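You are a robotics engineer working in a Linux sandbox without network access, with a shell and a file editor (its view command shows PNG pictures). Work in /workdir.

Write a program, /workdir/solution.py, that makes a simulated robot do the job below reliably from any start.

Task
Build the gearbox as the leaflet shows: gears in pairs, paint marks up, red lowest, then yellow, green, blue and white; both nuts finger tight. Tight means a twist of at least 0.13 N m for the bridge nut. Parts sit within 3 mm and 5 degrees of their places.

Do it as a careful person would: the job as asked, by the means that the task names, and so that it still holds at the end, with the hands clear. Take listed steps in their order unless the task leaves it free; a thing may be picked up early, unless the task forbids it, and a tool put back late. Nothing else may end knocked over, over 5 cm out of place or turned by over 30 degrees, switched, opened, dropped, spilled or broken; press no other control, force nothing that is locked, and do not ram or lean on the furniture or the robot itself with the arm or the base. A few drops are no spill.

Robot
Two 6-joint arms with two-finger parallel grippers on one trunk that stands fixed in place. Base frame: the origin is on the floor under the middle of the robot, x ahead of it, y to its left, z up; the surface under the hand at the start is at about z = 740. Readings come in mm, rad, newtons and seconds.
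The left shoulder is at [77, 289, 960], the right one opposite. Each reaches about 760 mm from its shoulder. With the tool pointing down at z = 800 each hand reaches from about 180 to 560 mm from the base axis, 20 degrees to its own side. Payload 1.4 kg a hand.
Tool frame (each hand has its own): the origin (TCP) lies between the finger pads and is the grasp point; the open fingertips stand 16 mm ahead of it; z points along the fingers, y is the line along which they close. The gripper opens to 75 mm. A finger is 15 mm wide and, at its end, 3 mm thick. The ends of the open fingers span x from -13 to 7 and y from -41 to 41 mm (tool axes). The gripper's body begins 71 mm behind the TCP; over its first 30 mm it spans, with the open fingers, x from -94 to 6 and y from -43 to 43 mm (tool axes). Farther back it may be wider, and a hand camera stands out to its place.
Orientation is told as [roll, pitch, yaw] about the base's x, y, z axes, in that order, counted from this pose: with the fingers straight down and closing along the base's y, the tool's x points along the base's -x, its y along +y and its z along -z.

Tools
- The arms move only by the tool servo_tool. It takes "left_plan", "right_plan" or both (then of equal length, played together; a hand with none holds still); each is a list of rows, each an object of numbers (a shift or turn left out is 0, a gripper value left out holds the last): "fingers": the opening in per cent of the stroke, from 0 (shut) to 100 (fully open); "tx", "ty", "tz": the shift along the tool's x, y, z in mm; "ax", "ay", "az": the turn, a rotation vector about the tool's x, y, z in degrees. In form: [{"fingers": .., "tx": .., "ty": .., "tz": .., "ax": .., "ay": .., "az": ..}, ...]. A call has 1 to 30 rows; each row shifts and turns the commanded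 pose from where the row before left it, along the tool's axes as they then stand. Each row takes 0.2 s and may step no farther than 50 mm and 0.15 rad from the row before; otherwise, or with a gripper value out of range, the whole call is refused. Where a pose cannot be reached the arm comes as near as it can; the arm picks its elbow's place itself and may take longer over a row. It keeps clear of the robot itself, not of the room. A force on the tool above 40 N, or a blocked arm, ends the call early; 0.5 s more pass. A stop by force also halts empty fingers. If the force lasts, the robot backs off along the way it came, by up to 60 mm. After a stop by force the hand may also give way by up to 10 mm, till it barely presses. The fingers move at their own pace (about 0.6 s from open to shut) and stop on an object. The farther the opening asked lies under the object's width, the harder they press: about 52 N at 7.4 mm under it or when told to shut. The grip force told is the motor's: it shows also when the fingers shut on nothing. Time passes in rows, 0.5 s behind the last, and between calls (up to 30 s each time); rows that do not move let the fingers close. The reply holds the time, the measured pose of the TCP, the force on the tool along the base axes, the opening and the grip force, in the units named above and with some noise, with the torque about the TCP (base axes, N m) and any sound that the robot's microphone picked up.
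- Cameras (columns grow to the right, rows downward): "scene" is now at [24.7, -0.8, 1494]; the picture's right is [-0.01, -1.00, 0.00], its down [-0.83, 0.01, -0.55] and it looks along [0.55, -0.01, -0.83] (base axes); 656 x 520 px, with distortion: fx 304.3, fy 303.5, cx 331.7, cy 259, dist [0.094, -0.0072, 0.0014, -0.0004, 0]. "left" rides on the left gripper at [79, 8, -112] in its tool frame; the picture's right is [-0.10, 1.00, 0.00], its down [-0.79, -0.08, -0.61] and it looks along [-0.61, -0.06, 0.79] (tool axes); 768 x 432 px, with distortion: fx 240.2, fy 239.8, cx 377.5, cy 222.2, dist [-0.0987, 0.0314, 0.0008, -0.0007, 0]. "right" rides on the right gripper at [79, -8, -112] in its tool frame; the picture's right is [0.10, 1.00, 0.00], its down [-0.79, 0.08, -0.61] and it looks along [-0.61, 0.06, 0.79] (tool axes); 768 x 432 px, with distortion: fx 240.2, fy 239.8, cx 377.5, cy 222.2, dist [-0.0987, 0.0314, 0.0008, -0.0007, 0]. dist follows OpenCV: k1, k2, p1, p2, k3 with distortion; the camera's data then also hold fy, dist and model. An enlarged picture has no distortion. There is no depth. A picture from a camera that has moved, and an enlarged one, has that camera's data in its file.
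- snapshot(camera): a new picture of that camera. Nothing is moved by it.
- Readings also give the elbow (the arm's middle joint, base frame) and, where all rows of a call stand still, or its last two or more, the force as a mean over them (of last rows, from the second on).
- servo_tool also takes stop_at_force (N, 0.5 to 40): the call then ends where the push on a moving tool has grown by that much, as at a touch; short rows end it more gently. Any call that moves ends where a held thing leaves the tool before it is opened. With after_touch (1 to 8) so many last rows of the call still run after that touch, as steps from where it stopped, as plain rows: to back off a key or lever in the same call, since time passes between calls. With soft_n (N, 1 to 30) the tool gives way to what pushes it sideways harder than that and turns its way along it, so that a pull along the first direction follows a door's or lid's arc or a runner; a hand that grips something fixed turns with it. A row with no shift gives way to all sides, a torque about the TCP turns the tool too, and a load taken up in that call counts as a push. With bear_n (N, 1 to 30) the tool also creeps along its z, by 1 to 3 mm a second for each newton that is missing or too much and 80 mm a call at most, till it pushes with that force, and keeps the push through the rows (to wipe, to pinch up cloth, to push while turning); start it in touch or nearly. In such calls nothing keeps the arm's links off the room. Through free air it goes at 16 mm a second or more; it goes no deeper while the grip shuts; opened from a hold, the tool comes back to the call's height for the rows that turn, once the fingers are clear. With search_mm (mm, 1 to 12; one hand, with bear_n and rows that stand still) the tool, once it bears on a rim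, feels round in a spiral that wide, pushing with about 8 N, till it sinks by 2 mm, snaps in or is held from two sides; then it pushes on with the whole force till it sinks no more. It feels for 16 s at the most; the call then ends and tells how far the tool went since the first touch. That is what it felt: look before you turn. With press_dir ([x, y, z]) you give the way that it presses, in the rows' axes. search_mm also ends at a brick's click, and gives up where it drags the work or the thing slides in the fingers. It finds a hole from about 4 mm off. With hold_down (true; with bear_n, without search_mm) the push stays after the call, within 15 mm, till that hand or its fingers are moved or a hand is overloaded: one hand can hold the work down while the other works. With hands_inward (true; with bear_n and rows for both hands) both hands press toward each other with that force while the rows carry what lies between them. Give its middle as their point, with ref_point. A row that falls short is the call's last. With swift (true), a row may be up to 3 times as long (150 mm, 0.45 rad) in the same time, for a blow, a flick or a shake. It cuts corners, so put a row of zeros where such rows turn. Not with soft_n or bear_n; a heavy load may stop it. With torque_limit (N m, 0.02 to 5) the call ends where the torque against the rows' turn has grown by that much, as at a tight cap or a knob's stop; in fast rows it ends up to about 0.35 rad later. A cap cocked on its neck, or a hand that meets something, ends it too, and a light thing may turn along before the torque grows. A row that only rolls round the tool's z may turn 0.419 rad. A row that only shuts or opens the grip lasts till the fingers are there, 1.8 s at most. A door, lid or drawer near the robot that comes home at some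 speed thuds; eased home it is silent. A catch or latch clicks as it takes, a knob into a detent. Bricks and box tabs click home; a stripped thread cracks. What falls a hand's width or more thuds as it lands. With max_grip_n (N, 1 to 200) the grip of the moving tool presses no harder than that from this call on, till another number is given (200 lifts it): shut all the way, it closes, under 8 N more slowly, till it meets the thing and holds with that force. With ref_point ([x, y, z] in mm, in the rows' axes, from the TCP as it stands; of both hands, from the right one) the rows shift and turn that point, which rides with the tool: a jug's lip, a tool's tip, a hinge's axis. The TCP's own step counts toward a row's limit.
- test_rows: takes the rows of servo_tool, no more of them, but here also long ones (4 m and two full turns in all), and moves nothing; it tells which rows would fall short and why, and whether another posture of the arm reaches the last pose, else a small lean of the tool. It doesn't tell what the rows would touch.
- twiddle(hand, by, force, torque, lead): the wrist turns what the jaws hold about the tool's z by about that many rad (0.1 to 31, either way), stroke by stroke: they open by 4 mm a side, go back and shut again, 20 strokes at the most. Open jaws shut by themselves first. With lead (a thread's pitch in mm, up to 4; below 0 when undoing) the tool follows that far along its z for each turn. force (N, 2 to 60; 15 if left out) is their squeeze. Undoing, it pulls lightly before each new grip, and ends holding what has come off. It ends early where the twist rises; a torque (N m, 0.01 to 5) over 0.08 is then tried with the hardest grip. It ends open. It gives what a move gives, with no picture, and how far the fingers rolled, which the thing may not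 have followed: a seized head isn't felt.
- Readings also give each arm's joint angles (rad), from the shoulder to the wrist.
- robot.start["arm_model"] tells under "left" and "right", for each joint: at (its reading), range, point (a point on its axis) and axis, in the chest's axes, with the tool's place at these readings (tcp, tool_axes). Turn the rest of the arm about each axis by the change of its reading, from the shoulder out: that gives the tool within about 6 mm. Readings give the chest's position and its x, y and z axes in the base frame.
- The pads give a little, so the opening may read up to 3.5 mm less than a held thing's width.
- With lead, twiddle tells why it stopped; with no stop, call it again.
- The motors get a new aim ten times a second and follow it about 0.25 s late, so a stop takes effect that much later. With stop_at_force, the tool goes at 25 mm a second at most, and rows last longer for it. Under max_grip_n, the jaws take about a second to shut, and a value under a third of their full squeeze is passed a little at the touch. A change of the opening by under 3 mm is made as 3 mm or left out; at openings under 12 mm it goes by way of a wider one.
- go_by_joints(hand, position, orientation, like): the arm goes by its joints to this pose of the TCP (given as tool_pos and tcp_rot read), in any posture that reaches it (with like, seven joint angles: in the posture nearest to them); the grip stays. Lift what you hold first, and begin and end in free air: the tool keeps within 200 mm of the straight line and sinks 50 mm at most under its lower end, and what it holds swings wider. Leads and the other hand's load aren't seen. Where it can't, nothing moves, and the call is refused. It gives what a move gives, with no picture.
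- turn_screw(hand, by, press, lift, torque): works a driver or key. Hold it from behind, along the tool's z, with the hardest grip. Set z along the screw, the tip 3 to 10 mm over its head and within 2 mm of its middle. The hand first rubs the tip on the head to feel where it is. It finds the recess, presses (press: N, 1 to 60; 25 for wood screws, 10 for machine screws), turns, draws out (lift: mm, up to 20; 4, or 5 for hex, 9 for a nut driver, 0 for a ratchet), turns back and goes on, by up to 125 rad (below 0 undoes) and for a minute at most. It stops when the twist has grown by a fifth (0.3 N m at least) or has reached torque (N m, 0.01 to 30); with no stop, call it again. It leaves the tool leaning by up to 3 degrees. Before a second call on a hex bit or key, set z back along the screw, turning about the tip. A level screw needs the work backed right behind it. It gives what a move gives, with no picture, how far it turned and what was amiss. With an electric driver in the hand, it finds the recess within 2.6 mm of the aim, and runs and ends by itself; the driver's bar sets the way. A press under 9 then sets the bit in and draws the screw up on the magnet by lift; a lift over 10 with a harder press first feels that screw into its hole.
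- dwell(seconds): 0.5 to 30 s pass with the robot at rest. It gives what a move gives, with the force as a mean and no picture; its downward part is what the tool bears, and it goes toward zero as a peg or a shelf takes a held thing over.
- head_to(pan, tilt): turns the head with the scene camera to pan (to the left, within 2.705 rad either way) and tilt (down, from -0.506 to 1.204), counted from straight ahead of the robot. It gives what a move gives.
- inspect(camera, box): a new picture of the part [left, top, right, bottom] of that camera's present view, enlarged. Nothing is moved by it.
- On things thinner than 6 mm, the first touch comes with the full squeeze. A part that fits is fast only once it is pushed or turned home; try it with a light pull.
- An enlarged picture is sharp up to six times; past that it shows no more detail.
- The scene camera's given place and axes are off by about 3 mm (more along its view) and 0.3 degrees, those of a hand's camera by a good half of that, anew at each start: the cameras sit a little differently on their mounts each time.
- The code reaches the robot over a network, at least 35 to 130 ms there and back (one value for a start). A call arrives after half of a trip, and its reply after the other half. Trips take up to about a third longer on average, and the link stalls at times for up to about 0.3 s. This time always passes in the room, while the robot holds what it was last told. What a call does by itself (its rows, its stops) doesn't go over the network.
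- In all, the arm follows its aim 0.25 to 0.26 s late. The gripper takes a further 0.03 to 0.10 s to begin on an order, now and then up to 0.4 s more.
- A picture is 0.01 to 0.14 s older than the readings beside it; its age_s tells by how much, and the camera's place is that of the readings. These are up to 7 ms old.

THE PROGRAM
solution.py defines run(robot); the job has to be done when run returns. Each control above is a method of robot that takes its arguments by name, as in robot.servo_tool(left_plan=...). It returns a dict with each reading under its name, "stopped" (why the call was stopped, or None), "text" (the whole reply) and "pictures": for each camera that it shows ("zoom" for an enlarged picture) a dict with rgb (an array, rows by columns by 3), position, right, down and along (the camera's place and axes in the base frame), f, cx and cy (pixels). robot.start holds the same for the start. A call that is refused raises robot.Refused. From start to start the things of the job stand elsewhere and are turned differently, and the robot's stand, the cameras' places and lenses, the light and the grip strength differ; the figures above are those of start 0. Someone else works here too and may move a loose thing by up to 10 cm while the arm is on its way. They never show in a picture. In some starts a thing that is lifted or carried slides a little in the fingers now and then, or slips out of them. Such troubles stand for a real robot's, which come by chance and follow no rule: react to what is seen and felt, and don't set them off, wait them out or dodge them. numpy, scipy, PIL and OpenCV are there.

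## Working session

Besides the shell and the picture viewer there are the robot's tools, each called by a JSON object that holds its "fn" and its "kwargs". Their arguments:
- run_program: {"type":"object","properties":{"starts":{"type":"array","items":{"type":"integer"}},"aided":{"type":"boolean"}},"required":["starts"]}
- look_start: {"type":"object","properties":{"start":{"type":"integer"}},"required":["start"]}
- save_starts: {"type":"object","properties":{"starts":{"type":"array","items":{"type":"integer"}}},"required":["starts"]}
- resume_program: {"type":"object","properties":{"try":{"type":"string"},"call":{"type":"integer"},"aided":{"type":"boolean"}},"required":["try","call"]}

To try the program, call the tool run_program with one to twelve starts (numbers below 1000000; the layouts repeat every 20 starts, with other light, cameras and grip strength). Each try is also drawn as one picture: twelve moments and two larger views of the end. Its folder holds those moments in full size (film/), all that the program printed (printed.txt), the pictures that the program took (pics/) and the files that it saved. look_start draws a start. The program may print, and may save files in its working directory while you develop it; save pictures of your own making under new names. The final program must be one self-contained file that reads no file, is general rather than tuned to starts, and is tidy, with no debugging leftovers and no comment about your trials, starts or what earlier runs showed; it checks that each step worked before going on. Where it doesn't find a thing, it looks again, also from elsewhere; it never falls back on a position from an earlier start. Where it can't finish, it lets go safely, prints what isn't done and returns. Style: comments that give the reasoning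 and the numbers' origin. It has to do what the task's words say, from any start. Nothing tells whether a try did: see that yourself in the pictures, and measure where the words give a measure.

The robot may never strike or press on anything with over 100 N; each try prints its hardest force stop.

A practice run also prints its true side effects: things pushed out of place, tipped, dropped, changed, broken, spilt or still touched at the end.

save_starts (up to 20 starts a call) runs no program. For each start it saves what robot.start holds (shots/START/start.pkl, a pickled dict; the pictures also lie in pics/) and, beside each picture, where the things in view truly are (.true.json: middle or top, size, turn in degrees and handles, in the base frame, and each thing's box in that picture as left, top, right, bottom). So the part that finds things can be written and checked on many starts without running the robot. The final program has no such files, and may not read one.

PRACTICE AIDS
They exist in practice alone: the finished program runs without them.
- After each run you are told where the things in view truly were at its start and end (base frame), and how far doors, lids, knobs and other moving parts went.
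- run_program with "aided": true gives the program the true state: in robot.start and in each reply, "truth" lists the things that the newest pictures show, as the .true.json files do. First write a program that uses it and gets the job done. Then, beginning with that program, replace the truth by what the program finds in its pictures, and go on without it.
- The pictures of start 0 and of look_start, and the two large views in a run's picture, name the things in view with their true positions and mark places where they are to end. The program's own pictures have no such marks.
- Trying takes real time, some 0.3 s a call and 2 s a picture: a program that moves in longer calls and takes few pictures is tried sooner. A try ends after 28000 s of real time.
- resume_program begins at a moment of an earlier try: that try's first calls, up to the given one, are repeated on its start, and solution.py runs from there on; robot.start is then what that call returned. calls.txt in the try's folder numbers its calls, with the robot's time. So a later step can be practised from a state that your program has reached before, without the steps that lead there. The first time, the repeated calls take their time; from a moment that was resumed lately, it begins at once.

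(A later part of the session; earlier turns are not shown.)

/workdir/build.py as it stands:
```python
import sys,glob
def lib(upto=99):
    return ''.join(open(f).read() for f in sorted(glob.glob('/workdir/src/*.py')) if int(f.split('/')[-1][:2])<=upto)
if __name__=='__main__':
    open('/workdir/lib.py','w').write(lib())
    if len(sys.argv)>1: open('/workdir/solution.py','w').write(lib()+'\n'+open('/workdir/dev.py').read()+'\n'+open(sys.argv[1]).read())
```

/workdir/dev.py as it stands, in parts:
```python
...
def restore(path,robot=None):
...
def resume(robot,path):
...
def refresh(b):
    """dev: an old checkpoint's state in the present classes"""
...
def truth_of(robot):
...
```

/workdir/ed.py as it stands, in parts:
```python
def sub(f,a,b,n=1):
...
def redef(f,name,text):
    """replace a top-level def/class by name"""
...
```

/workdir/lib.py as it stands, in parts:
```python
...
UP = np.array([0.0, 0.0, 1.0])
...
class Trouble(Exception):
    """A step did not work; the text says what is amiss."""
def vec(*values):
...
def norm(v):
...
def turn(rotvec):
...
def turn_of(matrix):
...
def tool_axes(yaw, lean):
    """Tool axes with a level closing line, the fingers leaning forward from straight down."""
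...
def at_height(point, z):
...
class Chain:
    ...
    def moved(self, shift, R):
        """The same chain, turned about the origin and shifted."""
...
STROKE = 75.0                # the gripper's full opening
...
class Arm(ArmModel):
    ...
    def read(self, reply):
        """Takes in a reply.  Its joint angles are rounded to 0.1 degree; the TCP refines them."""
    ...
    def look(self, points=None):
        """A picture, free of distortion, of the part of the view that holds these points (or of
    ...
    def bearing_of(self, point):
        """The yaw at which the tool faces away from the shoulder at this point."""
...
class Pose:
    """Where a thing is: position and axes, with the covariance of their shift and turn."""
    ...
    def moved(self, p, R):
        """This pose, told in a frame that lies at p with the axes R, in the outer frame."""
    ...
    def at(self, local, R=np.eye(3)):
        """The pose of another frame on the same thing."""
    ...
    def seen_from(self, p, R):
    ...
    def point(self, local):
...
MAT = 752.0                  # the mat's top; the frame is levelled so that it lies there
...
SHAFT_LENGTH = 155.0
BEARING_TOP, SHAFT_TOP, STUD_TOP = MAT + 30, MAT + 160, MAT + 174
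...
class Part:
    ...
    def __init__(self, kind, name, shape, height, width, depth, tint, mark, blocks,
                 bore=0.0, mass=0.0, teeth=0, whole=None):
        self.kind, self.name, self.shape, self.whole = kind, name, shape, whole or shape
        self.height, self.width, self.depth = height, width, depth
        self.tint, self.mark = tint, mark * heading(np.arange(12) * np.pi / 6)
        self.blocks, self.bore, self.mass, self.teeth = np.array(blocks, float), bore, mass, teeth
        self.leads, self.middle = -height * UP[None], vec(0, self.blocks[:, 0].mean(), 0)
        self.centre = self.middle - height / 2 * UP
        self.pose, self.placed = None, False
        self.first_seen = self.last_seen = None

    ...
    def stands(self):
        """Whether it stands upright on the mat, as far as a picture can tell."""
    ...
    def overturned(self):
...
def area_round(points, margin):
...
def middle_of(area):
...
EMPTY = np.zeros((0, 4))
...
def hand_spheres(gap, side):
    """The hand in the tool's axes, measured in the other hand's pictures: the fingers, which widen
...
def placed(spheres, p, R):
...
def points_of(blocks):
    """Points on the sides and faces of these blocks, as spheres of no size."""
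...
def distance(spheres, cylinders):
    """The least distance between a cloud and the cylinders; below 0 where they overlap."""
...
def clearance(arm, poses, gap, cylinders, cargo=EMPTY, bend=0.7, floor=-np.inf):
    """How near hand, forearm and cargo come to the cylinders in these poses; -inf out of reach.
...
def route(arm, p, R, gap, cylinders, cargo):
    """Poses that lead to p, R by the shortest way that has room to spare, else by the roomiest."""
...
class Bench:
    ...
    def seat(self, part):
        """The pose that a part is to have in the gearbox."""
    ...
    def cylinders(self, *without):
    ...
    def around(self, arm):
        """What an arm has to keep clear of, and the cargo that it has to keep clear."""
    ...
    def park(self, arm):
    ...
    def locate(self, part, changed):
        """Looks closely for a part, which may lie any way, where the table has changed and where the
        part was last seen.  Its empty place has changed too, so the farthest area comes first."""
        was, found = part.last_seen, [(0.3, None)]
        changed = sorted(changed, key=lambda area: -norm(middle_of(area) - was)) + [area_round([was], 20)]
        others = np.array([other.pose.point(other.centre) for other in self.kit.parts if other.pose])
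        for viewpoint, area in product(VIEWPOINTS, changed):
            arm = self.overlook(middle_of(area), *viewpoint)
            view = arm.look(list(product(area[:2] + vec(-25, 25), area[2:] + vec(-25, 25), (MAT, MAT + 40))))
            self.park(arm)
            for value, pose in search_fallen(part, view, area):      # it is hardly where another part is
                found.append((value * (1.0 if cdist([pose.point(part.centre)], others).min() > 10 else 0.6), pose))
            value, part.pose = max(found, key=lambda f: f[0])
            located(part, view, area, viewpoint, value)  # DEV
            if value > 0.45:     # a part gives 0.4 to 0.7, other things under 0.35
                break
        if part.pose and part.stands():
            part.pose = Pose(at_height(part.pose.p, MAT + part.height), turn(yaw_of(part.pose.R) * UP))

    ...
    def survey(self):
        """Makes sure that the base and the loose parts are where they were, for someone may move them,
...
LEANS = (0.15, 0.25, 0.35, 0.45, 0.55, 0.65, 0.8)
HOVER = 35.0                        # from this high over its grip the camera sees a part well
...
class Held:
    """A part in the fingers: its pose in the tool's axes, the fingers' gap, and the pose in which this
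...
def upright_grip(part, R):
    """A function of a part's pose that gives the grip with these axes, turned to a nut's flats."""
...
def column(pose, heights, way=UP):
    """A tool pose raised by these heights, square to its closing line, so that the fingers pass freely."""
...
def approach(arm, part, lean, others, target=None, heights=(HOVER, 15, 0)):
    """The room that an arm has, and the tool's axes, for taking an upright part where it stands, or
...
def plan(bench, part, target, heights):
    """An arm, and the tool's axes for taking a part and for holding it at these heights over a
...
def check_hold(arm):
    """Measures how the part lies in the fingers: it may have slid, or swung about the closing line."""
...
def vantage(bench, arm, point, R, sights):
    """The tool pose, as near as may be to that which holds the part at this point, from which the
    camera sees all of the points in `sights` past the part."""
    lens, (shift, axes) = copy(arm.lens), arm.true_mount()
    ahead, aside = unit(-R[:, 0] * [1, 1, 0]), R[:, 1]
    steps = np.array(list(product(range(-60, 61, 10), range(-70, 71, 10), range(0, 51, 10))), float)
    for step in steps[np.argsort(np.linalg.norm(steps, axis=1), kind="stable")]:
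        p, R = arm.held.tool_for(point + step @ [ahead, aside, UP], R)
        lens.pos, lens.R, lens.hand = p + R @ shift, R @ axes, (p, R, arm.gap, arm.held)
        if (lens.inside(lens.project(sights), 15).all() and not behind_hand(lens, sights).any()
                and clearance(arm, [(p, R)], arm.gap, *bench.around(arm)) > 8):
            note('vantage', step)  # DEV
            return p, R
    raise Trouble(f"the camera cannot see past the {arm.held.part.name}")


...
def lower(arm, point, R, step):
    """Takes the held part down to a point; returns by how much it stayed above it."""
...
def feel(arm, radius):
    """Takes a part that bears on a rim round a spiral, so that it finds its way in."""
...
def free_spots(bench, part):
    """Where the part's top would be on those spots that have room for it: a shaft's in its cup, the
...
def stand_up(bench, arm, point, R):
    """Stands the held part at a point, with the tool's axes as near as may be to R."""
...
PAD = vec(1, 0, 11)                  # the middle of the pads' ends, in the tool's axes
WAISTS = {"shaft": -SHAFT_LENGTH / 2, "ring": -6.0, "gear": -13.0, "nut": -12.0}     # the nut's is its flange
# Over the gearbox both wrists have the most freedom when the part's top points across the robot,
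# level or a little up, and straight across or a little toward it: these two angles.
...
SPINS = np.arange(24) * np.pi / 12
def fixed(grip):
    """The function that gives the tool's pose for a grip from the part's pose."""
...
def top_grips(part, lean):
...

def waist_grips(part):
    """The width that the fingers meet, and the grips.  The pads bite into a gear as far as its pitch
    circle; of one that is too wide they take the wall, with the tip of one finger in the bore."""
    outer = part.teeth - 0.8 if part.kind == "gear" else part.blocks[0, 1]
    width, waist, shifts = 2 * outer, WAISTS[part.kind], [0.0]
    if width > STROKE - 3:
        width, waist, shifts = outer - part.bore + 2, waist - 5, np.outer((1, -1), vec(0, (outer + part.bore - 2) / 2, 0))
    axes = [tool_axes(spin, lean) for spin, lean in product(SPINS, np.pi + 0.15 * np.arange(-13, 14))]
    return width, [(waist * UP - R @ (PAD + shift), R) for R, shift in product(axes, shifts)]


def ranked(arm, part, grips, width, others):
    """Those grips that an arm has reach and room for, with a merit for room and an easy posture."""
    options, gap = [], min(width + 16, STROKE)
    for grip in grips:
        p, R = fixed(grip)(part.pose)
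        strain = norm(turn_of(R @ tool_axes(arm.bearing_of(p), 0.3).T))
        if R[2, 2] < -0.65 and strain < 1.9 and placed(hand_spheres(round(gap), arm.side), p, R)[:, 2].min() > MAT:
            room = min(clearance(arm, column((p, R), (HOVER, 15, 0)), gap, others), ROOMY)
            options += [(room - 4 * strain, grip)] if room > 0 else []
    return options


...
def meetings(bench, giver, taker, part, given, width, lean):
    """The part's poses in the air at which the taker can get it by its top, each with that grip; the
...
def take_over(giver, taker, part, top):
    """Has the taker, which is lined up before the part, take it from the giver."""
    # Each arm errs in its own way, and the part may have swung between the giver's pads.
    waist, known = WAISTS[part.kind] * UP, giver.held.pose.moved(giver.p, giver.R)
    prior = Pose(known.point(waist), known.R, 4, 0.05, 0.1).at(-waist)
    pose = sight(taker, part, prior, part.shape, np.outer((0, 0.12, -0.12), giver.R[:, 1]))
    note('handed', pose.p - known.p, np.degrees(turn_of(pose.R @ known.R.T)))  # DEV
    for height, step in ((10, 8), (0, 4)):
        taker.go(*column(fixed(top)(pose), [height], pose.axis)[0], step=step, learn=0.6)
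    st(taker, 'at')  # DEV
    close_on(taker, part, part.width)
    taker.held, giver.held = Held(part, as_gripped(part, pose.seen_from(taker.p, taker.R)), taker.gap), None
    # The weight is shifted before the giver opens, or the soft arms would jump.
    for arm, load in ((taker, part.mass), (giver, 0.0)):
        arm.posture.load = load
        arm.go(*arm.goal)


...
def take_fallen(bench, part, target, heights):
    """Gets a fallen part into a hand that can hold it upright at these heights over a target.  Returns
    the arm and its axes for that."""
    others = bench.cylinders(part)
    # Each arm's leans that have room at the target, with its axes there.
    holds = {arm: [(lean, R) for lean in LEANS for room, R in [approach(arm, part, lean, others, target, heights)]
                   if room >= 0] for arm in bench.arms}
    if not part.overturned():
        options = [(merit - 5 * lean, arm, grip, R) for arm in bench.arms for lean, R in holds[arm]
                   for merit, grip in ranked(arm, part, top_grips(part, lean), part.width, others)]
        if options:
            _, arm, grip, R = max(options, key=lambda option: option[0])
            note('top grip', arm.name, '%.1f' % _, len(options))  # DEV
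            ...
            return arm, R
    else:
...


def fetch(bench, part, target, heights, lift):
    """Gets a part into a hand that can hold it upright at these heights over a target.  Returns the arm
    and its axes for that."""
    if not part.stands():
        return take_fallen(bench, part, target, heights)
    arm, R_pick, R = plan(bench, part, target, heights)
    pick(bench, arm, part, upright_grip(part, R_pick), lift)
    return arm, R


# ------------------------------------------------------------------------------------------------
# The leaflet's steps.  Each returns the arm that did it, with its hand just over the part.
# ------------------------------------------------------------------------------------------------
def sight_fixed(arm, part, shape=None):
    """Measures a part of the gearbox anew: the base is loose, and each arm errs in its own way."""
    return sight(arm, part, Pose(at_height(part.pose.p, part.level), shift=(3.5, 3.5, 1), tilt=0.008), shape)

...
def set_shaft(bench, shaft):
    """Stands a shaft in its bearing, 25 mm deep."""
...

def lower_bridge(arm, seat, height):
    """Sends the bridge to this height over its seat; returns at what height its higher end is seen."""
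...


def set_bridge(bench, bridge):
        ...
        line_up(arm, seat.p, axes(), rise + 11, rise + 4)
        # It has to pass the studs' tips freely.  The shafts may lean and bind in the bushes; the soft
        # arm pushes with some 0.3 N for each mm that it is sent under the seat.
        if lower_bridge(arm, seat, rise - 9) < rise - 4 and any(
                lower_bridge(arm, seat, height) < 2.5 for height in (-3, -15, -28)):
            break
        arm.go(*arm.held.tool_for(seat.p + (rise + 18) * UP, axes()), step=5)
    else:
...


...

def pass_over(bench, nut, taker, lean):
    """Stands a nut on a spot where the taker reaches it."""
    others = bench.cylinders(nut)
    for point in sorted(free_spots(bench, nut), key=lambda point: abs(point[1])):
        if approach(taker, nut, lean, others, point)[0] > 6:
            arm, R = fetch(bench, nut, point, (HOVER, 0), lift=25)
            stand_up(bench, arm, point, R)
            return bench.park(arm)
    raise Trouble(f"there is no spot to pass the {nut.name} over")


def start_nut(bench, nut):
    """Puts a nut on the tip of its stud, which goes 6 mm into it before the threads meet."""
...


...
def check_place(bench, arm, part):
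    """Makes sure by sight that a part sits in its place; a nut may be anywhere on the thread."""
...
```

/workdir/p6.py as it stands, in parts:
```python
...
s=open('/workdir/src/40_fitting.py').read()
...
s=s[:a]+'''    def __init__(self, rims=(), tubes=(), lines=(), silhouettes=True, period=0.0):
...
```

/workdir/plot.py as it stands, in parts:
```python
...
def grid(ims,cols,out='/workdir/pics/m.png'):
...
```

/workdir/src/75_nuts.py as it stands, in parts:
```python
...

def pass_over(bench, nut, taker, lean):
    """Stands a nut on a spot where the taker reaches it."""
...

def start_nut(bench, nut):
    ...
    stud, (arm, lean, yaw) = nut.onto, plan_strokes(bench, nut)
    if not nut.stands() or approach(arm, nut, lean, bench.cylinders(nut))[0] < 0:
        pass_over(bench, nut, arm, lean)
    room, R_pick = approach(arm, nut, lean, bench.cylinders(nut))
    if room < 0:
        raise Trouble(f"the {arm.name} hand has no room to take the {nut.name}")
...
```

```bash
cd /workdir && cat ed.py && cp -r src src_v4 && cat > t52.py <<'EOF'
exec(open('off.py').read())
def note(*a): pass
def pick(*a,**k): pass
def hand_over(bench,giver,taker,part,given,width,options):
    giver.goal=column(fixed(given)(part.pose),[45])[0];giver.held=Held(part,part.pose.seen_from(*fixed(given)(part.pose)),width)
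    try:
        for k,(pose,top) in enumerate(options[:6]):
            try:
                far,near=column(fixed(top)(pose),(70,35),pose.axis)
                w=route(giver,*fixed(given)(pose),width,*bench.around(giver)),route(taker,*far,STROKE,bench.cylinders(part),EMPTY);return
            except Trouble as t: pass
        raise Trouble('no route')
    finally: giver.held=None;giver.goal=giver.parking
def lie(part,xy,tilt,az,spin=0):
    R=turn(az*UP)@turn(vec(0,tilt,0))@turn(spin*UP);z=MAT-((points_of(part.blocks)[:,:3]-part.centre)@R[2]).min()
    return Pose(vec(*xy,z)-R@part.centre,R)
CP={0:'cp268',1:'cp268',2:'cp317',3:'cp368',4:'cp416',5:'cp466',6:'cp521',7:'cp572',8:'cp626',9:'cp676',12:'cp842',14:'cp950',16:'cp1052',17:'cp1124',18:'cp1544'}
rng=np.random.default_rng(int(sys.argv[1]))
for idx in map(int,sys.argv[3:]):
  ok=0
  for rep in range(int(sys.argv[2])):
    b=refresh(restore('runs/040_start42/%s.pkl'%CP[max(k for k in CP if k<=idx)]));part=b.kit.order[max(idx,1)]
    tilt={'shaft':np.pi/2,'ring':np.pi/2,'gear':np.pi,'nut':rng.choice([1.78,np.pi])}[part.kind]
    side=np.sign(part.pose.p[1]);others=b.cylinders(part)
    while 1:
        part.pose=lie(part,(rng.uniform(350,590),side*rng.uniform(60,350)),tilt,rng.uniform(0,6.28),rng.uniform(0,6.28))
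        if distance(placed(points_of(part.blocks),part.pose.p,part.pose.R),others)>0: break
    t0=time.process_time();res='ok';gap=distance(placed(points_of(part.blocks),part.pose.p,part.pose.R),others[1:]);c=part.pose.point(part.centre);ax=part.pose.axis
    try:
        if part.kind=='shaft': take_fallen(b,part,part.onto.pose.p+SHAFT_LENGTH*UP,(35,0,-26))
        elif part.kind=='nut': take_fallen(b,part,vec(360,120,MAT+13),(35,0))
        else: take_fallen(b,part,at_height(part.onto.onto.pose.p,SHAFT_TOP),(part.height+22,0,max(part.level+1-SHAFT_TOP,-50)))
        ok+=1
    except Trouble as t: res=str(t)[:25]
    print(part.name,c,ax,'gap %.0f'%gap,res,'%.0fs'%(time.process_time()-t0),flush=True)
  print('==',part.name,ok)
EOF
python3 build.py e0.py; (timeout 550 python3 t52.py 1 10 1 2 4 > /tmp/a.txt &  timeout 550 python3 t52.py 1 10 5 9 14 17 > /tmp/b.txt; wait); cat /tmp/a.txt /tmp/b.txt
```

```text
def sub(f,a,b,n=1):
    f='/workdir/src/'+[x for x in __import__('os').listdir('/workdir/src') if x.startswith(f)][0]
    s=open(f).read();assert s.count(a)>=1,(f,a);open(f,'w').write(s.replace(a,b) if n==0 else s.replace(a,b,n))
def redef(f,name,text):
    """replace a top-level def/class by name"""
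    import re
    f='/workdir/src/'+[x for x in __import__('os').listdir('/workdir/src') if x.startswith(f)][0]
    s=open(f).read();m=re.search(r'^(def|class) '+name+r'\b',s,re.M);assert m,name
    e=re.search(r'\n\n\n(?=\S)',s[m.start():]);end=m.start()+e.start()+1 if e else len(s)
    open(f,'w').write(s[:m.start()]+text.strip('\n')+'\n'+s[end:])
thick shaft [553.28 -96.09 763.  ] [-0.11 -0.99  0.  ] gap 6 no route 25s
thick shaft [ 414.13 -142.12  762.89] [ 0.45 -0.89  0.  ] gap 6 ok 8s
thick shaft [ 442.6  -238.03  762.85] [-0.  1.  0.] gap 1 no hand has room and reac 1s
thick shaft [ 371.58 -301.87  762.36] [-0.99 -0.11  0.  ] gap 2 no hand has room and reac 1s
thick shaft [ 559.01 -171.28  762.55] [-1.   -0.02  0.  ] gap 0 no hand has room and reac 1s
thick shaft [ 473.18 -289.39  762.37] [ 1.   -0.01  0.  ] gap 5 no hand has room and reac 1s
thick shaft [ 489.08 -167.81  762.96] [0.74 0.67 0.  ] gap 3 no hand has room and reac 1s
thick shaft [ 542.87 -194.1   762.74] [-0.09  1.    0.  ] gap 4 no hand has room and reac 1s
thick shaft [537.55 -94.5  762.75] [0.21 0.98 0.  ] gap 1 no hand has room and reac 1s
thick shaft [ 582.29 -264.39  762.62] [-0.96 -0.28  0.  ] gap 5 no hand has room and reac 1s
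== thick shaft 1
thin collar [511.92 332.85 768.37] [0.1  0.99 0.  ] gap 0 ok 46s
thin collar [416.04  75.28 768.44] [-0.72 -0.69  0.  ] gap 19 ok 6s
thin collar [422.65 278.06 768.35] [0.53 0.85 0.  ] gap 1 ok 8s
thin collar [368.58 308.44 768.36] [-0.4   0.92  0.  ] gap 21 ok 8s
thin collar [466.02 339.76 768.5 ] [ 0.01 -1.    0.  ] gap 9 ok 13s
thin collar [562.57 250.26 768.24] [ 0.86 -0.51  0.  ] gap 15 ok 9s
thin collar [484.48 293.21 768.49] [-0.57 -0.82  0.  ] gap 19 ok 8s
thin collar [411.86  94.78 768.25] [0.98 0.21 0.  ] gap 27 ok 9s
thin collar [460.7  291.69 768.14] [-0.56 -0.83  0.  ] gap 4 ok 7s
thin collar [465.56 113.94 768.02] [ 0.61 -0.79  0.  ] gap 5 no hand has room and reac 2s
== thin collar 9
red bright gear [526.74 259.17 761.5 ] [ 0. -0. -1.] gap 29 ok 8s
red bright gear [486.27 217.82 761.5 ] [-0.  0. -1.] gap 4 ok 8s
red bright gear [520.63 349.94 761.5 ] [ 0.  0. -1.] gap 2 ok 7s
red bright gear [502.59 228.14 761.5 ] [ 0. -0. -1.] gap 17 ok 8s
red bright gear [544.11 185.31 761.5 ] [ 0. -0. -1.] gap 6 ok 8s
red bright gear [540.23 195.03 761.5 ] [ 0. -0. -1.] gap 12 ok 8s
red bright gear [531.6  228.55 761.5 ] [-0. -0. -1.] gap 23 ok 8s
red bright gear [399.17  99.73 761.5 ] [-0.  0. -1.] gap 13 ok 8s
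red bright gear [466.15 255.65 761.5 ] [ 0. -0. -1.] gap 22 ok 7s
red bright gear [355.15  71.3  761.5 ] [-0. -0. -1.] gap 38 ok 6s
== red bright gear 10
red dark gear [ 351.7  -247.26  761.5 ] [-0. -0. -1.] gap 29 ok 9s
red dark gear [ 351.4  -136.12  761.5 ] [-0.  0. -1.] gap 13 ok 9s
red dark gear [ 356.36 -189.58  761.5 ] [-0.  0. -1.] gap 59 ok 9s
red dark gear [ 380.63 -124.53  761.5 ] [-0. -0. -1.] gap 6 ok 9s
red dark gear [ 358.17 -184.54  761.5 ] [-0. -0. -1.] gap 58 ok 9s
red dark gear [ 377.16 -195.12  761.5 ] [ 0.  0. -1.] gap 38 ok 9s
red dark gear [ 392.68 -241.81  761.5 ] [ 0.  0. -1.] gap 15 ok 10s
red dark gear [ 398.94 -162.47  761.5 ] [-0. -0. -1.] gap 11 ok 11s
red dark gear [ 374.11 -198.22  761.5 ] [-0. -0. -1.] gap 40 ok 9s
red dark gear [ 402.02 -153.4   761.5 ] [-0. -0. -1.] gap 6 ok 11s
== red dark gear 10
green dark gear [ 372.01 -120.9   761.5 ] [ 0. -0. -1.] gap 8 ok 8s
green dark gear [ 449.94 -265.39  761.5 ] [-0.  0. -1.] gap 25 ok 7s
green dark gear [ 443.94 -214.66  761.5 ] [ 0.  0. -1.] gap 27 ok 9s
green dark gear [ 450.9 -197.1  761.5] [ 0. -0. -1.] gap 8 ok 12s
green dark gear [ 382.93 -221.23  761.5 ] [-0. -0. -1.] gap 54 ok 8s
green dark gear [ 521.85 -221.4   761.5 ] [-0.  0. -1.] gap 0 ok 9s
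green dark gear [ 403.03 -108.31  761.5 ] [ 0. -0. -1.] gap 1 ok 10s
green dark gear [ 531.73 -150.63  761.5 ] [-0.  0. -1.] gap 1 ok 8s
green dark gear [ 440.34 -192.35  761.5 ] [ 0. -0. -1.] gap 8 ok 10s
green dark gear [ 536.68 -329.59  761.5 ] [ 0. -0. -1.] gap 11 ok 8s
== green dark gear 10
thin sleeve [ 512.08 -182.27  765.95] [0.99 0.16 0.  ] gap 24 ok 9s
thin sleeve [ 529.06 -164.13  765.99] [0.85 0.52 0.  ] gap 22 ok 8s
thin sleeve [ 522.09 -152.84  765.99] [-0.35 -0.94  0.  ] gap 11 no hand has room and reac 1s
thin sleeve [ 563.06 -272.68  765.75] [-0.84  0.55  0.  ] gap 15 ok 6s
thin sleeve [ 559.21 -100.03  765.97] [-0.89  0.46  0.  ] gap 7 no hand has room and reac 1s
thin sleeve [ 454.69 -233.43  765.54] [-1.    0.01  0.  ] gap 65 ok 7s
thin sleeve [ 429.04 -236.    765.56] [-0.14 -0.99  0.  ] gap 81 no route 48s
thin sleeve [ 428.35 -333.96  765.98] [ 0.98 -0.21  0.  ] gap 141 ok 7s
thin sleeve [ 548.36 -331.23  765.96] [ 0.81 -0.58  0.  ] gap 25 ok 8s
thin sleeve [ 512.15 -268.69  765.75] [-0.89 -0.45  0.  ] gap 55 ok 7s
== thin sleeve 7
nut by the thin shaft [404.22  87.36 764.07] [ 0.82 -0.54 -0.21] gap 40 ok 3s
nut by the thin shaft [392.54 298.51 758.5 ] [-0.  0. -1.] gap 33 ok 4s
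nut by the thin shaft [401.4  110.93 764.11] [ 0.88  0.42 -0.21] gap 48 ok 3s
nut by the thin shaft [366.58  86.08 764.03] [ 0.49 -0.85 -0.21] gap 74 ok 3s
nut by the thin shaft [476.   217.36 764.05] [-0.98  0.02 -0.21] gap 82 ok 3s
nut by the thin shaft [573.26 127.51 763.51] [-0.15 -0.97 -0.21] gap 72 ok 3s
nut by the thin shaft [436.32 217.28 758.5 ] [-0.  0. -1.] gap 79 ok 4s
nut by the thin shaft [549.3  319.47 758.5 ] [-0.  0. -1.] gap 73 ok 4s
nut by the thin shaft [469.33 112.29 763.9 ] [ 0.42 -0.88 -0.21] gap 9 no hand has room and reac 1s
nut by the thin shaft [515.44 123.32 763.82] [-0.58  0.79 -0.21] gap 26 no hand has room and reac 1s
== nut by the thin shaft 8
```

```bash
cd /workdir && cat > /tmp/p.py <<'EOF'
import sys;sys.path.insert(0,'/workdir')
from ed import *
sub('65','range(-60, 61, 10), range(-70, 71, 10), range(0, 51, 10)','range(-100, 101, 10), range(-100, 101, 10), range(0, 81, 10)')
sub('70','''        # It has to pass the studs' tips freely.  The shafts may lean and bind in the bushes; the soft
        # arm pushes with some 0.3 N for each mm that it is sent under the seat.
        if lower_bridge(arm, seat, rise - 9) < rise - 4 and any(
                lower_bridge(arm, seat, height) < 2.5 for height in (-3, -15, -28)):
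            break
''','''        if lower(arm, seat.p + (rise - 9) * UP, axes(), 3) > 4:
            feel(arm, 3)
        # It has to pass the studs' tips freely.  The shafts may lean and bind in the bushes; the soft
        # arm pushes with some 0.3 N for each mm that it is sent under the seat.
        if height_over(arm, seat) < rise - 4 and any(
                lower_bridge(arm, seat, height) < 2.5 for height in (-3, -15, -28)):
            break
''')
redef('70','lower_bridge','''
def height_over(arm, seat):
    """At what height over its seat the held bridge's higher end is seen."""
    check_hold(arm)
    leads = arm.held.part.leads
    note('height', (arm.held.pose.moved(arm.p, arm.R).point(leads) - seat.point(leads))[:, 2])  # DEV
    return np.max((arm.held.pose.moved(arm.p, arm.R).point(leads) - seat.point(leads))[:, 2])


def lower_bridge(arm, seat, height):
    lower(arm, seat.p + height * UP, seat.R @ arm.held.pose.R.T, 3)
    return height_over(arm, seat)
''')
sub('60','''            view = arm.look(list(product(area[:2] + vec(-25, 25), area[2:] + vec(-25, 25), (MAT, MAT + 40))))
''','''            x0, x1, y0, y1 = area_round([middle_of(area)], part.span + 20)
            view = arm.look(list(product((x0, x1, *area[:2]), (y0, y1, *area[2:]), (MAT, MAT + 40))))
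''')
sub('45','''        self.centre = self.middle - height / 2 * UP
''','''        self.centre = self.middle - height / 2 * UP
        self.span = max(height / 2, np.ptp(self.blocks[:, 0]) / 2 + self.blocks[0, 1])     # from that centre
''')
sub('67','''WAISTS = {"shaft": -SHAFT_LENGTH / 2, "ring": -6.0, "gear": -13.0, "nut": -12.0}     # the nut's is its flange
''','''# Where the waists are: a nut's is its flange, and a shaft stays level in the pads well off its middle.
WAISTS = {"shaft": np.arange(-2, 3) * 18 - SHAFT_LENGTH / 2, "ring": [-6.0], "gear": [-13.0], "nut": [-12.0]}
''')
redef('67','waist_grips','''
def waist_grips(part):
    """The width that the fingers meet, and the grips.  The pads bite into a gear as far as its pitch
    circle; of one that is too wide they take the wall, with the tip of one finger in the bore."""
    outer = part.teeth - 0.8 if part.kind == "gear" else part.blocks[0, 1]
    width, waists, shifts = 2 * outer, WAISTS[part.kind], [0.0]
    if width > STROKE - 3:
        width, waists, shifts = outer - part.bore + 2, [-18.0], np.outer((1, -1), vec(0, (outer + part.bore - 2) / 2, 0))
    axes = [tool_axes(spin, lean) for spin, lean in product(SPINS, np.pi + 0.15 * np.arange(-13, 14))]
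    return width, [(waist * UP - R @ (PAD + shift), R) for R, waist, shift in product(axes, waists, shifts)]
''')
sub('67','''    waist, known = WAISTS[part.kind] * UP, giver.held.pose.moved(giver.p, giver.R)
''','''    waist, known = (PAD - giver.held.pose.p) @ giver.held.pose.R, giver.held.pose.moved(giver.p, giver.R)
''')
redef('67','take_fallen','''
def take_leaning(bench, part, holds):
    others = bench.cylinders(part)
    options = [(merit - 5 * lean, arm, grip, R) for arm in bench.arms for lean, R in holds[arm]
               for merit, grip in ranked(arm, part, top_grips(part, lean), part.width, others)]
    if options:
        _, arm, grip, R = max(options, key=lambda option: option[0])
        note('top grip', arm.name, '%.1f' % _, len(options))  # DEV
        pick(bench, arm, part, fixed(grip), 45)
        return arm, R


def take_overturned(bench, part, holds):
    others, (width, grips), options = bench.cylinders(part), waist_grips(part), []
    # Either end of a ring or a shaft may serve as its top.
    poses = [part.pose, part.pose.at(2 * part.centre, turn(vec(np.pi, 0, 0)))][:1 + (part.kind in ("ring", "shaft"))]
    for pose, (giver, taker) in product(poses, (bench.arms, bench.arms[::-1])):
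        for merit, (p, R) in ranked(giver, pose, grips, width, others) if holds[taker] else ():
            # A hand that comes from the underside leaves the more room for the other.
            merit += 6 * R[2, 2] - 0.1 * abs((p + R @ PAD - part.centre)[2])
            options.append((merit, pose, giver, taker, (p, R)))
    for _, pose, giver, taker, grip in sorted(options, key=lambda option: -option[0])[:12]:
        lean, R = min(holds[taker], key=lambda hold: abs(hold[0] - 0.55))
        note('waist grip', giver.name, '%.1f' % _, len(options), lean, grip[0], grip[1][:, 2], '%.0f' % time.process_time())  # DEV
        if found := meetings(bench, giver, taker, part, grip, width, lean):
            part.pose = pose
            hand_over(bench, giver, taker, part, grip, width, found)
            return taker, R


def move_aside(bench, part, spots):
    """Stands a loose part on the first of these spots."""
    point = next(iter(spots), None)
    if point is None:
        raise Trouble(f"there is no spot to put the {part.name}")
    arm, R = fetch(bench, part, point, (HOVER, 0), lift=25)
    stand_up(bench, arm, point, R)
    bench.park(arm)


def make_room(bench, part):
    """Moves the nearest neighbour away from a fallen part, unless the part lies on it."""
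    shadow = placed(points_of(part.blocks), part.pose.p, part.pose.R) * [1, 1, 0, 0]
    gap = lambda other, point: distance(shadow, vec(*point[:2], other.span, MAT)[None])
    near = [other for other in (*bench.kit.rings, *bench.kit.nuts)
            if other.pose and not other.placed and other.stands() and -5 < gap(other, other.pose.p) < 20]
    if not near:
        raise Trouble(f"no hand has room and reach for the {part.name} as it lies")
    other = min(near, key=lambda other: gap(other, other.pose.p))
    note('make room', other.name)  # DEV
    move_aside(bench, other, sorted((point for point in free_spots(bench, other) if gap(other, point) > 25),
                                    key=lambda point: norm(point - other.pose.p)))
''')
sub('67','''def ranked(arm, part, grips, width, others):''','''def ranked(arm, pose, grips, width, others):''')
sub('67','''p, R = fixed(grip)(part.pose)''','''p, R = fixed(grip)(pose)''')
sub('67','''ranked(arm, part, top_grips''','''ranked(arm, part.pose, top_grips''')
redef('67','fetch','''
def fetch(bench, part, target, heights, lift):
    """Gets a part into a hand that can hold it upright at these heights over a target.  Returns the arm
    and its axes for that."""
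    while not part.stands():
        # Each arm's leans that have room at the target, with its axes there.
        holds = {arm: [(lean, R) for lean in LEANS
                       for room, R in [approach(arm, part, lean, bench.cylinders(part), target, heights)] if room >= 0]
                 for arm in bench.arms}
        if taken := (take_overturned if part.overturned() else take_leaning)(bench, part, holds):
            return taken
        make_room(bench, part)
    arm, R_pick, R = plan(bench, part, target, heights)
    pick(bench, arm, part, upright_grip(part, R_pick), lift)
    return arm, R
''')
redef('75','pass_over','@@')
s=open('/workdir/src/75_nuts.py').read().replace('@@\n\n\n','');open('/workdir/src/75_nuts.py','w').write(s)
sub('75','''    if not nut.stands() or approach(arm, nut, lean, bench.cylinders(nut))[0] < 0:
        pass_over(bench, nut, arm, lean)
    room, R_pick = approach(arm, nut, lean, bench.cylinders(nut))
''','''    take = lambda point=None: approach(arm, nut, lean, bench.cylinders(nut), point)
    if not nut.stands() or take()[0] < 0:        # it is first stood near the middle, where both hands reach
        spots = sorted(free_spots(bench, nut), key=lambda point: abs(point[1]))
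        move_aside(bench, nut, (point for point in spots if take(point)[0] > 6))
    room, R_pick = take()
''')
EOF
python3 /tmp/p.py && python3 build.py e0.py && python3 - <<'EOF'
s=open('/workdir/t52.py').read()
s=s.replace("take_fallen(b,part,part.onto.pose.p+SHAFT_LENGTH*UP,(35,0,-26))","fetch(b,part,part.onto.pose.p+SHAFT_LENGTH*UP,(35,0,-26),45)").replace("take_fallen(b,part,vec(360,120,MAT+13),(35,0))","fetch(b,part,vec(360,120,MAT+13),(35,0),25)").replace("take_fallen(b,part,at_height(part.onto.onto.pose.p,SHAFT_TOP),(part.height+22,0,max(part.level+1-SHAFT_TOP,-50)))","fetch(b,part,at_height(part.onto.onto.pose.p,SHAFT_TOP),(part.height+22,0,max(part.level+1-SHAFT_TOP,-50)),25)")
s=s.replace("def lie(","def stand_up(b,arm,point,R): LAST[0].pose=Pose(point);print('    moved',LAST[0].name,point)\nLAST=[0]\ndef pick(b,arm,part,*a,**k): LAST[0]=part\nBench.park=lambda *a:None\ndef lie(").replace("[:25]","[:45]")
open('/workdir/t52.py','w').write(s)
EOF
(timeout 560 python3 t52.py 1 10 1 > /tmp/a.txt &  timeout 560 python3 t52.py 1 12 14 17 > /tmp/b.txt; wait); cat /tmp/a.txt /tmp/b.txt
```

```text
thick shaft [553.28 -96.09 763.  ] [-0.11 -0.99  0.  ] gap 6 ok 8s
thick shaft [ 414.13 -142.12  762.89] [ 0.45 -0.89  0.  ] gap 6 ok 10s
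thick shaft [ 442.6  -238.03  762.85] [-0.  1.  0.] gap 1 ok 9s
thick shaft [ 371.58 -301.87  762.36] [-0.99 -0.11  0.  ] gap 2 ok 7s
thick shaft [ 559.01 -171.28  762.55] [-1.   -0.02  0.  ] gap 0 ok 10s
thick shaft [ 473.18 -289.39  762.37] [ 1.   -0.01  0.  ] gap 5 ok 10s
thick shaft [ 489.08 -167.81  762.96] [0.74 0.67 0.  ] gap 3 there is no spot to put the green dark gear 5s
thick shaft [ 542.87 -194.1   762.74] [-0.09  1.    0.  ] gap 4 ok 10s
thick shaft [537.55 -94.5  762.75] [0.21 0.98 0.  ] gap 1 ok 8s
thick shaft [ 582.29 -264.39  762.62] [-0.96 -0.28  0.  ] gap 5 ok 9s
== thick shaft 9
thin sleeve [ 451.6  -300.03  766.  ] [-0.84  0.54  0.  ] gap 112 ok 8s
thin sleeve [ 356.61 -278.52  765.69] [-0.97 -0.24  0.  ] gap 152 ok 8s
thin sleeve [ 422.77 -191.51  765.57] [0.67 0.75 0.  ] gap 49 ok 8s
thin sleeve [ 398.83 -136.07  765.98] [-0. -1.  0.] gap 32 ok 8s
thin sleeve [ 585.38 -338.88  765.99] [-0.16 -0.99  0.  ] gap 21 ok 8s
thin sleeve [ 416.45 -106.59  765.76] [ 0.98 -0.19  0.  ] gap 9 ok 8s
thin sleeve [ 499.64 -285.24  765.98] [-0.76 -0.65  0.  ] gap 63 ok 9s
thin sleeve [ 359.5  -213.29  765.78] [-0.97  0.25  0.  ] gap 103 ok 8s
thin sleeve [ 554.63 -231.95  765.87] [-0.06  1.    0.  ] gap 47 ok 8s
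thin sleeve [ 472.28 -208.16  765.69] [ 0.02 -1.    0.  ] gap 46 ok 9s
thin sleeve [ 513.99 -288.26  765.93] [0.36 0.93 0.  ] gap 48 ok 8s
thin sleeve [395.92 -83.65 765.5 ] [ 0.61 -0.79  0.  ] gap 14 ok 8s
== thin sleeve 12
nut by the thin shaft [463.26 139.47 758.5 ] [ 0.  0. -1.] gap 33 ok 7s
nut by the thin shaft [522.78 302.32 758.5 ] [-0.  0. -1.] gap 58 ok 4s
nut by the thin shaft [543.21 339.46 758.5 ] [ 0.  0. -1.] gap 81 ok 4s
nut by the thin shaft [564.73 182.59 758.5 ] [-0. -0. -1.] gap 24 ok 4s
nut by the thin shaft [570.58 299.78 764.1 ] [ 0.73 -0.65 -0.21] gap 47 ok 3s
nut by the thin shaft [408.93 282.87 758.5 ] [ 0.  0. -1.] gap 28 ok 4s
nut by the thin shaft [548.12 107.71 764.08] [-0.69  0.69 -0.21] gap 40 ok 3s
nut by the thin shaft [515.92 111.79 764.1 ] [-0.78  0.59 -0.21] gap 18 ok 3s
nut by the thin shaft [524.07 249.62 758.5 ] [-0.  0. -1.] gap 43 ok 4s
nut by the thin shaft [501.71 294.98 764.1 ] [-0.53  0.82 -0.21] gap 40 ok 5s
nut by the thin shaft [589.07 130.53 758.5 ] [-0.  0. -1.] gap 69 ok 4s
nut by the thin shaft [411.87 281.31 763.48] [-0.32 -0.93 -0.21] gap 27 ok 3s
== nut by the thin shaft 12
```

```bash
cd /workdir && python3 - <<'EOF'
import cv2,glob
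from plot import *
fs=[f'/workdir/shots/{k}/pics/000_scene.png' for k in (0,3,5,7,11,16)]
ims=[cv2.resize(cv2.imread(f)[150:400,100:560],None,fx=1.6,fy=1.6,interpolation=cv2.INTER_CUBIC) for f in fs]
grid(ims,2)
EOF
```

```text
(no output)
```

View /workdir/pics/m.png

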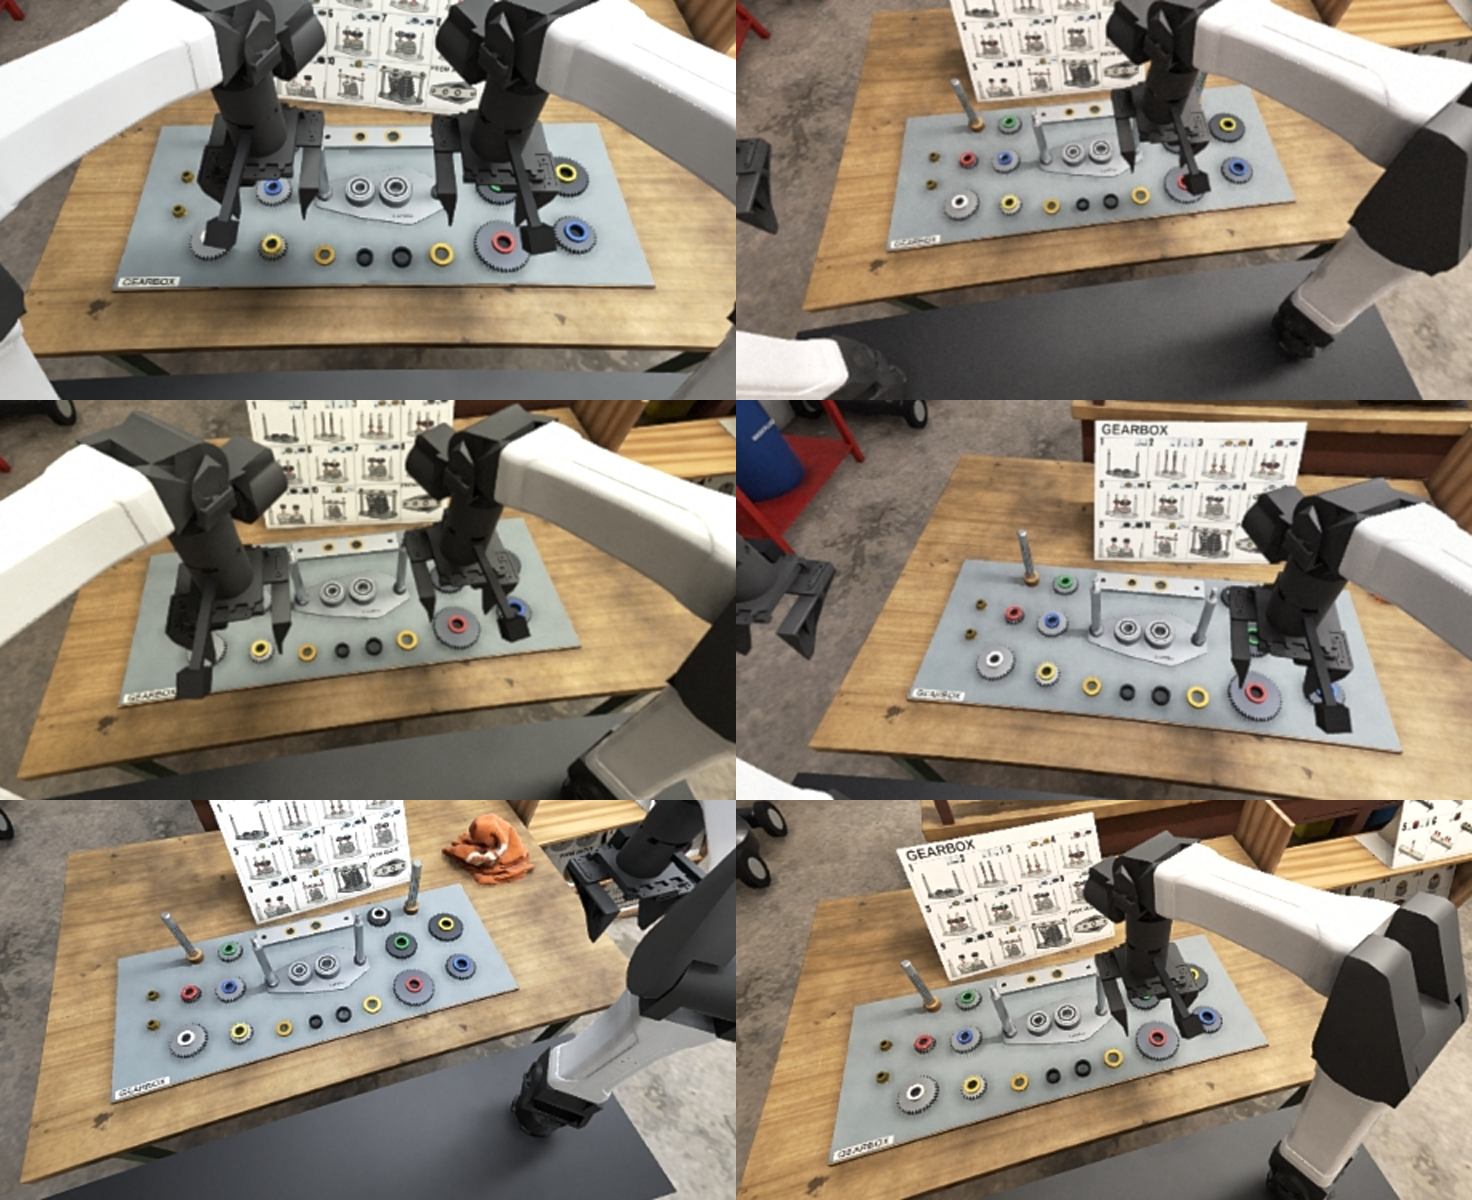

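```bash
cd /workdir && cat > /tmp/p.py <<'EOF'
import sys;sys.path.insert(0,'/workdir')
from ed import *
def remove(f,name):
    import glob
    redef(f,name,'@@');p=glob.glob('/workdir/src/%s*'%f)[0];s=open(p).read().replace('@@\n\n\n','');open(p,'w').write(s)
remove('67','make_room');remove('67','move_aside')
redef('67','fetch','''
def fetch(bench, part, target, heights, lift):
    """Gets a part into a hand that can hold it upright at these heights over a target.  Returns the arm
    and its axes for that."""
    if part.stands():
        arm, R_pick, R = plan(bench, part, target, heights)
        pick(bench, arm, part, upright_grip(part, R_pick), lift)
        return arm, R
    # Each arm's leans that have room at the target, with its axes there.
    holds = {arm: [(lean, R) for lean in LEANS
                   for room, R in [approach(arm, part, lean, bench.cylinders(part), target, heights)] if room >= 0]
             for arm in bench.arms}
    if taken := (take_overturned if part.overturned() else take_leaning)(bench, part, holds):
        return taken
    raise Trouble(f"no hand has room and reach for the {part.name} as it lies")
''')
sub('75','''    take = lambda point=None: approach(arm, nut, lean, bench.cylinders(nut), point)
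    if not nut.stands() or take()[0] < 0:        # it is first stood near the middle, where both hands reach
        spots = sorted(free_spots(bench, nut), key=lambda point: abs(point[1]))
        move_aside(bench, nut, (point for point in spots if take(point)[0] > 6))
    room, R_pick = take()
''','''    if not nut.stands() or approach(arm, nut, lean, bench.cylinders(nut))[0] < 0:
        pass_over(bench, nut, arm, lean)
    room, R_pick = approach(arm, nut, lean, bench.cylinders(nut))
''')
sub('75','''def start_nut(''','''def pass_over(bench, nut, taker, lean):
    """Stands a nut on a spot where the taker reaches it, near the middle, so that the other hand does too."""
    others = bench.cylinders(nut)
    for point in sorted(free_spots(bench, nut), key=lambda point: abs(point[1])):
        if approach(taker, nut, lean, others, point)[0] > 6:
            arm, R = fetch(bench, nut, point, (HOVER, 0), lift=25)
            stand_up(bench, arm, point, R)
            return bench.park(arm)
    raise Trouble(f"there is no spot to pass the {nut.name} over")


def start_nut(''')
EOF
python3 /tmp/p.py && cat >> ed.py <<'EOF'
def remove(f,name):
    import glob
    redef(f,name,'@@');p=glob.glob('/workdir/src/%s*'%f)[0];s=open(p).read().replace('@@\n\n\n','');open(p,'w').write(s)
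EOF
cat >> dev.py <<'EOF'
def lay(b,part,xy,tilt,az,drop=4):
    """dev: lays a standing part down so, by a waist grip"""
    R=turn(az*UP)@turn(vec(0,tilt,0));z=MAT-((points_of(part.blocks)[:,:3]-part.centre)@R[2]).min()
    return Pose(vec(*xy,z+drop)-R@part.centre,R)
EOF
cat > e30.py <<'EOF'
def run(robot):
    b=resume(robot,'/workdir/runs/047_start42/cp452.pkl');O=list(b.kit.order)
    O[1].pose=None;O[1].last_seen=vec(430,-360,763)
    b.survey();arm=set_shaft(b,O[1]);check_place(b,arm,O[1]);b.park(arm)
    note(truth_of(robot))
EOF
python3 build.py e30.py
```

```text
(no output)
```

{"fn": "resume_program", "kwargs": {"try": "047_start42", "call": 232}}

```text
start 42: the program crashed; ended at 494 s after 19 calls; force stops 0; side effects: none; picture: runs/048_start42/film.png
truly, at the start (base frame, mm): thin gear shaft middle [590.0, 225.0, 829.0], turned -90.0 degrees; small thrust collar middle [360.0, 65.0, 756.0], turned -90.0 degrees; red marked bright gear middle [495.0, 240.0, 761.0], turned -90.0 degrees; yellow marked bright gear middle [375.0, 150.0, 761.0], turned -90.0 degrees; green marked bright gear middle [585.0, 150.0, 761.0], turned -90.0 degrees; blue marked bright gear middle [485.0, 160.0, 761.0], turned -90.0 degrees; white marked bright gear middle [390.0, 250.0, 761.0], turned -90.0 degrees; small shaft sleeve middle [355.0, 0.0, 758.0], turned -90.0 degrees; thick gear shaft middle [590.0, -295.0, 829.0], turned -90.0 degrees; large thrust collar middle [360.0, -125.0, 756.0], turned -90.0 degrees; red marked dark gear middle [375.0, -225.0, 761.0], turned -90.0 degrees; yellow marked dark gear middle [510.0, -355.0, 761.0], turned -90.0 degrees; green marked dark gear middle [490.0, -235.0, 761.0], turned -90.0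 degrees; blue marked dark gear middle [395.0, -345.0, 761.0], turned -90.0 degrees; white marked dark gear middle [587.0, -210.0, 761.0], turned -90.0 degrees; large shaft sleeve middle [355.0, -60.0, 758.0], turned -90.0 degrees
truly, at the end (base frame, mm): thin gear shaft middle [475.0, 8.0, 834.0], turned -118.0 degrees; small thrust collar middle [360.0, 65.0, 756.0], turned -90.0 degrees; red marked bright gear middle [495.0, 240.0, 761.0], turned -90.0 degrees; yellow marked bright gear middle [375.0, 150.0, 761.0], turned -90.0 degrees; green marked bright gear middle [585.0, 150.0, 761.0], turned -90.0 degrees; blue marked bright gear middle [485.0, 160.0, 761.0], turned -90.0 degrees; white marked bright gear middle [390.0, 250.0, 761.0], turned -90.0 degrees; small shaft sleeve middle [355.0, 0.0, 758.0], turned -90.0 degrees; thick gear shaft middle [433.0, -364.0, 763.0], turned 138.0 degrees; large thrust collar middle [360.0, -125.0, 756.0], turned -90.0 degrees; red marked dark gear middle [375.0, -225.0, 761.0], turned -90.0 degrees; yellow marked dark gear middle [510.0, -355.0, 761.0], turned -90.0 degrees; green marked dark gear middle [490.0, -235.0, 761.0], turned -90.0 degrees; blue marked dark gear middle [394.0, -344.0, 761.0], turned -89.0 degrees; white marked dark gear middle [587.0, -210.0, 761.0], turned -90.0 degrees; large shaft sleeve middle [355.0, -60.0, 758.0], turned -90.0 degrees
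Traceback (most recent call last):
  File "solution.py", line 2541, in run
    b.survey();arm=set_shaft(b,O[1]);check_place(b,arm,O[1]);b.park(arm)
                   ~~~~~~~~~^^^^^^^^
  File "solution.py", line 2021, in set_shaft
    arm, R = fetch(bench, shaft, over(0), (35, 0, -26), lift=45)
             ~~~~~^^^^^^^^^^^^^^^^^^^^^^^^^^^^^^^^^^^^^^^^^^^^^^
  File "solution.py", line 1998, in fetch
    raise Trouble(f"no hand has room and reach for the {part.name} as it lies")
<run_path>.Trouble: no hand has room and reach for the thick shaft as it lies
```

```bash
cd /workdir && cat runs/048_start42/log.txt | cut -c1-160; cat > t53.py <<'EOF'
exec(open('off.py').read())
b=refresh(restore('runs/047_start42/cp452.pkl'));part=b.kit.order[1]
R=turn(np.radians(138)*UP)@turn(vec(0,np.pi/2,0))
for yaw in (138,138-90):
  R=turn(np.radians(yaw)*UP)@turn(vec(0,np.pi/2,0));pose=Pose(vec(433,-364,763)-R@part.centre,R)
  others=b.cylinders(part);width,grips=waist_grips(part);arm=b.arms[1];out=[]
  print(yaw,distance(placed(points_of(part.blocks),pose.p,pose.R),others))
  for grip in grips:
    p,R=fixed(grip)(pose)
    strain = norm(turn_of(R @ tool_axes(arm.bearing_of(p), 0.3).T))
    if R[2,2]<-.65 and placed(hand_spheres(38, arm.side), p, R)[:, 2].min() > MAT:
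        out.append((clearance(arm, column((p, R), (HOVER, 15, 0)), 38, others),strain,(grip[0]+grip[1]@PAD)[2],R[:,2],placed(hand_spheres(38, arm.side), p, R)[:, 2].min()))
  for o in sorted(out,key=lambda o:-o[0])[:8]: print('%.1f %.2f %.0f'%o[:3],o[3],'%.1f'%o[4])
print(b.arms[1].chain.limits)
EOF
python3 t53.py
```

```text
gone thick shaft
locate 1 thick shaft [ 410.  450. -380. -340.] (0.0, 0.0) 0.38 [ 432.08 -359.74  760.37] tilt 93
locate 2 thick shaft [ 410.  450. -380. -340.] (0.45, 0.8) 0.43 [ 435.14 -359.9   762.87] tilt 90
locate 3 thick shaft [ 410.  450. -380. -340.] (0.45, -0.8) 0.43 [ 435.14 -359.9   762.87] tilt 90
there 0.63 0.75 0.75 0.72 0.65 0.72 0.65 0.76 0.58 0.74 0.62 0.69 0.75 0.80 0.78 0.79 0.73 0.60 0.63 
138 -12.198184961334281
5.3 0.65 -96 [ 0.12  0.24 -0.96] 752.1
5.0 0.60 -96 [ 0.23  0.14 -0.96] 752.0
4.7 0.55 -96 [ 0.28 -0.25 -0.93] 756.1
3.2 0.54 -96 [ 0.17 -0.15 -0.97] 756.8
1.5 0.58 -96 [ 0.06 -0.05 -1.  ] 757.5
0.5 0.66 -96 [-0.11 -0.24 -0.96] 752.0
0.3 0.74 -96 [-0.16  0.15 -0.98] 756.8
0.3 0.65 -96 [-0.05  0.05 -1.  ] 757.6
48 -2.451018177986885
-0.4 2.21 -60 [-0.24  0.11 -0.96] 752.0
-0.9 1.17 -114 [-0.14  0.23 -0.96] 752.1
-0.9 2.12 -114 [-0.14  0.23 -0.96] 752.1
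-0.9 0.96 -42 [ 0.24 -0.12 -0.96] 752.1
-1.3 1.09 -78 [-0.14  0.23 -0.96] 752.1
-1.3 1.06 -60 [-0.14  0.23 -0.96] 752.1
-1.3 2.20 -78 [-0.14  0.23 -0.96] 752.1
-1.3 2.24 -60 [-0.14  0.23 -0.96] 752.1
[[-2.58  3.02]
 [-1.54  2.06]
 [ 0.03  3.05]
 [-1.54  1.54]
 [ 0.03  3.11]
 [-2.06  2.06]]
```

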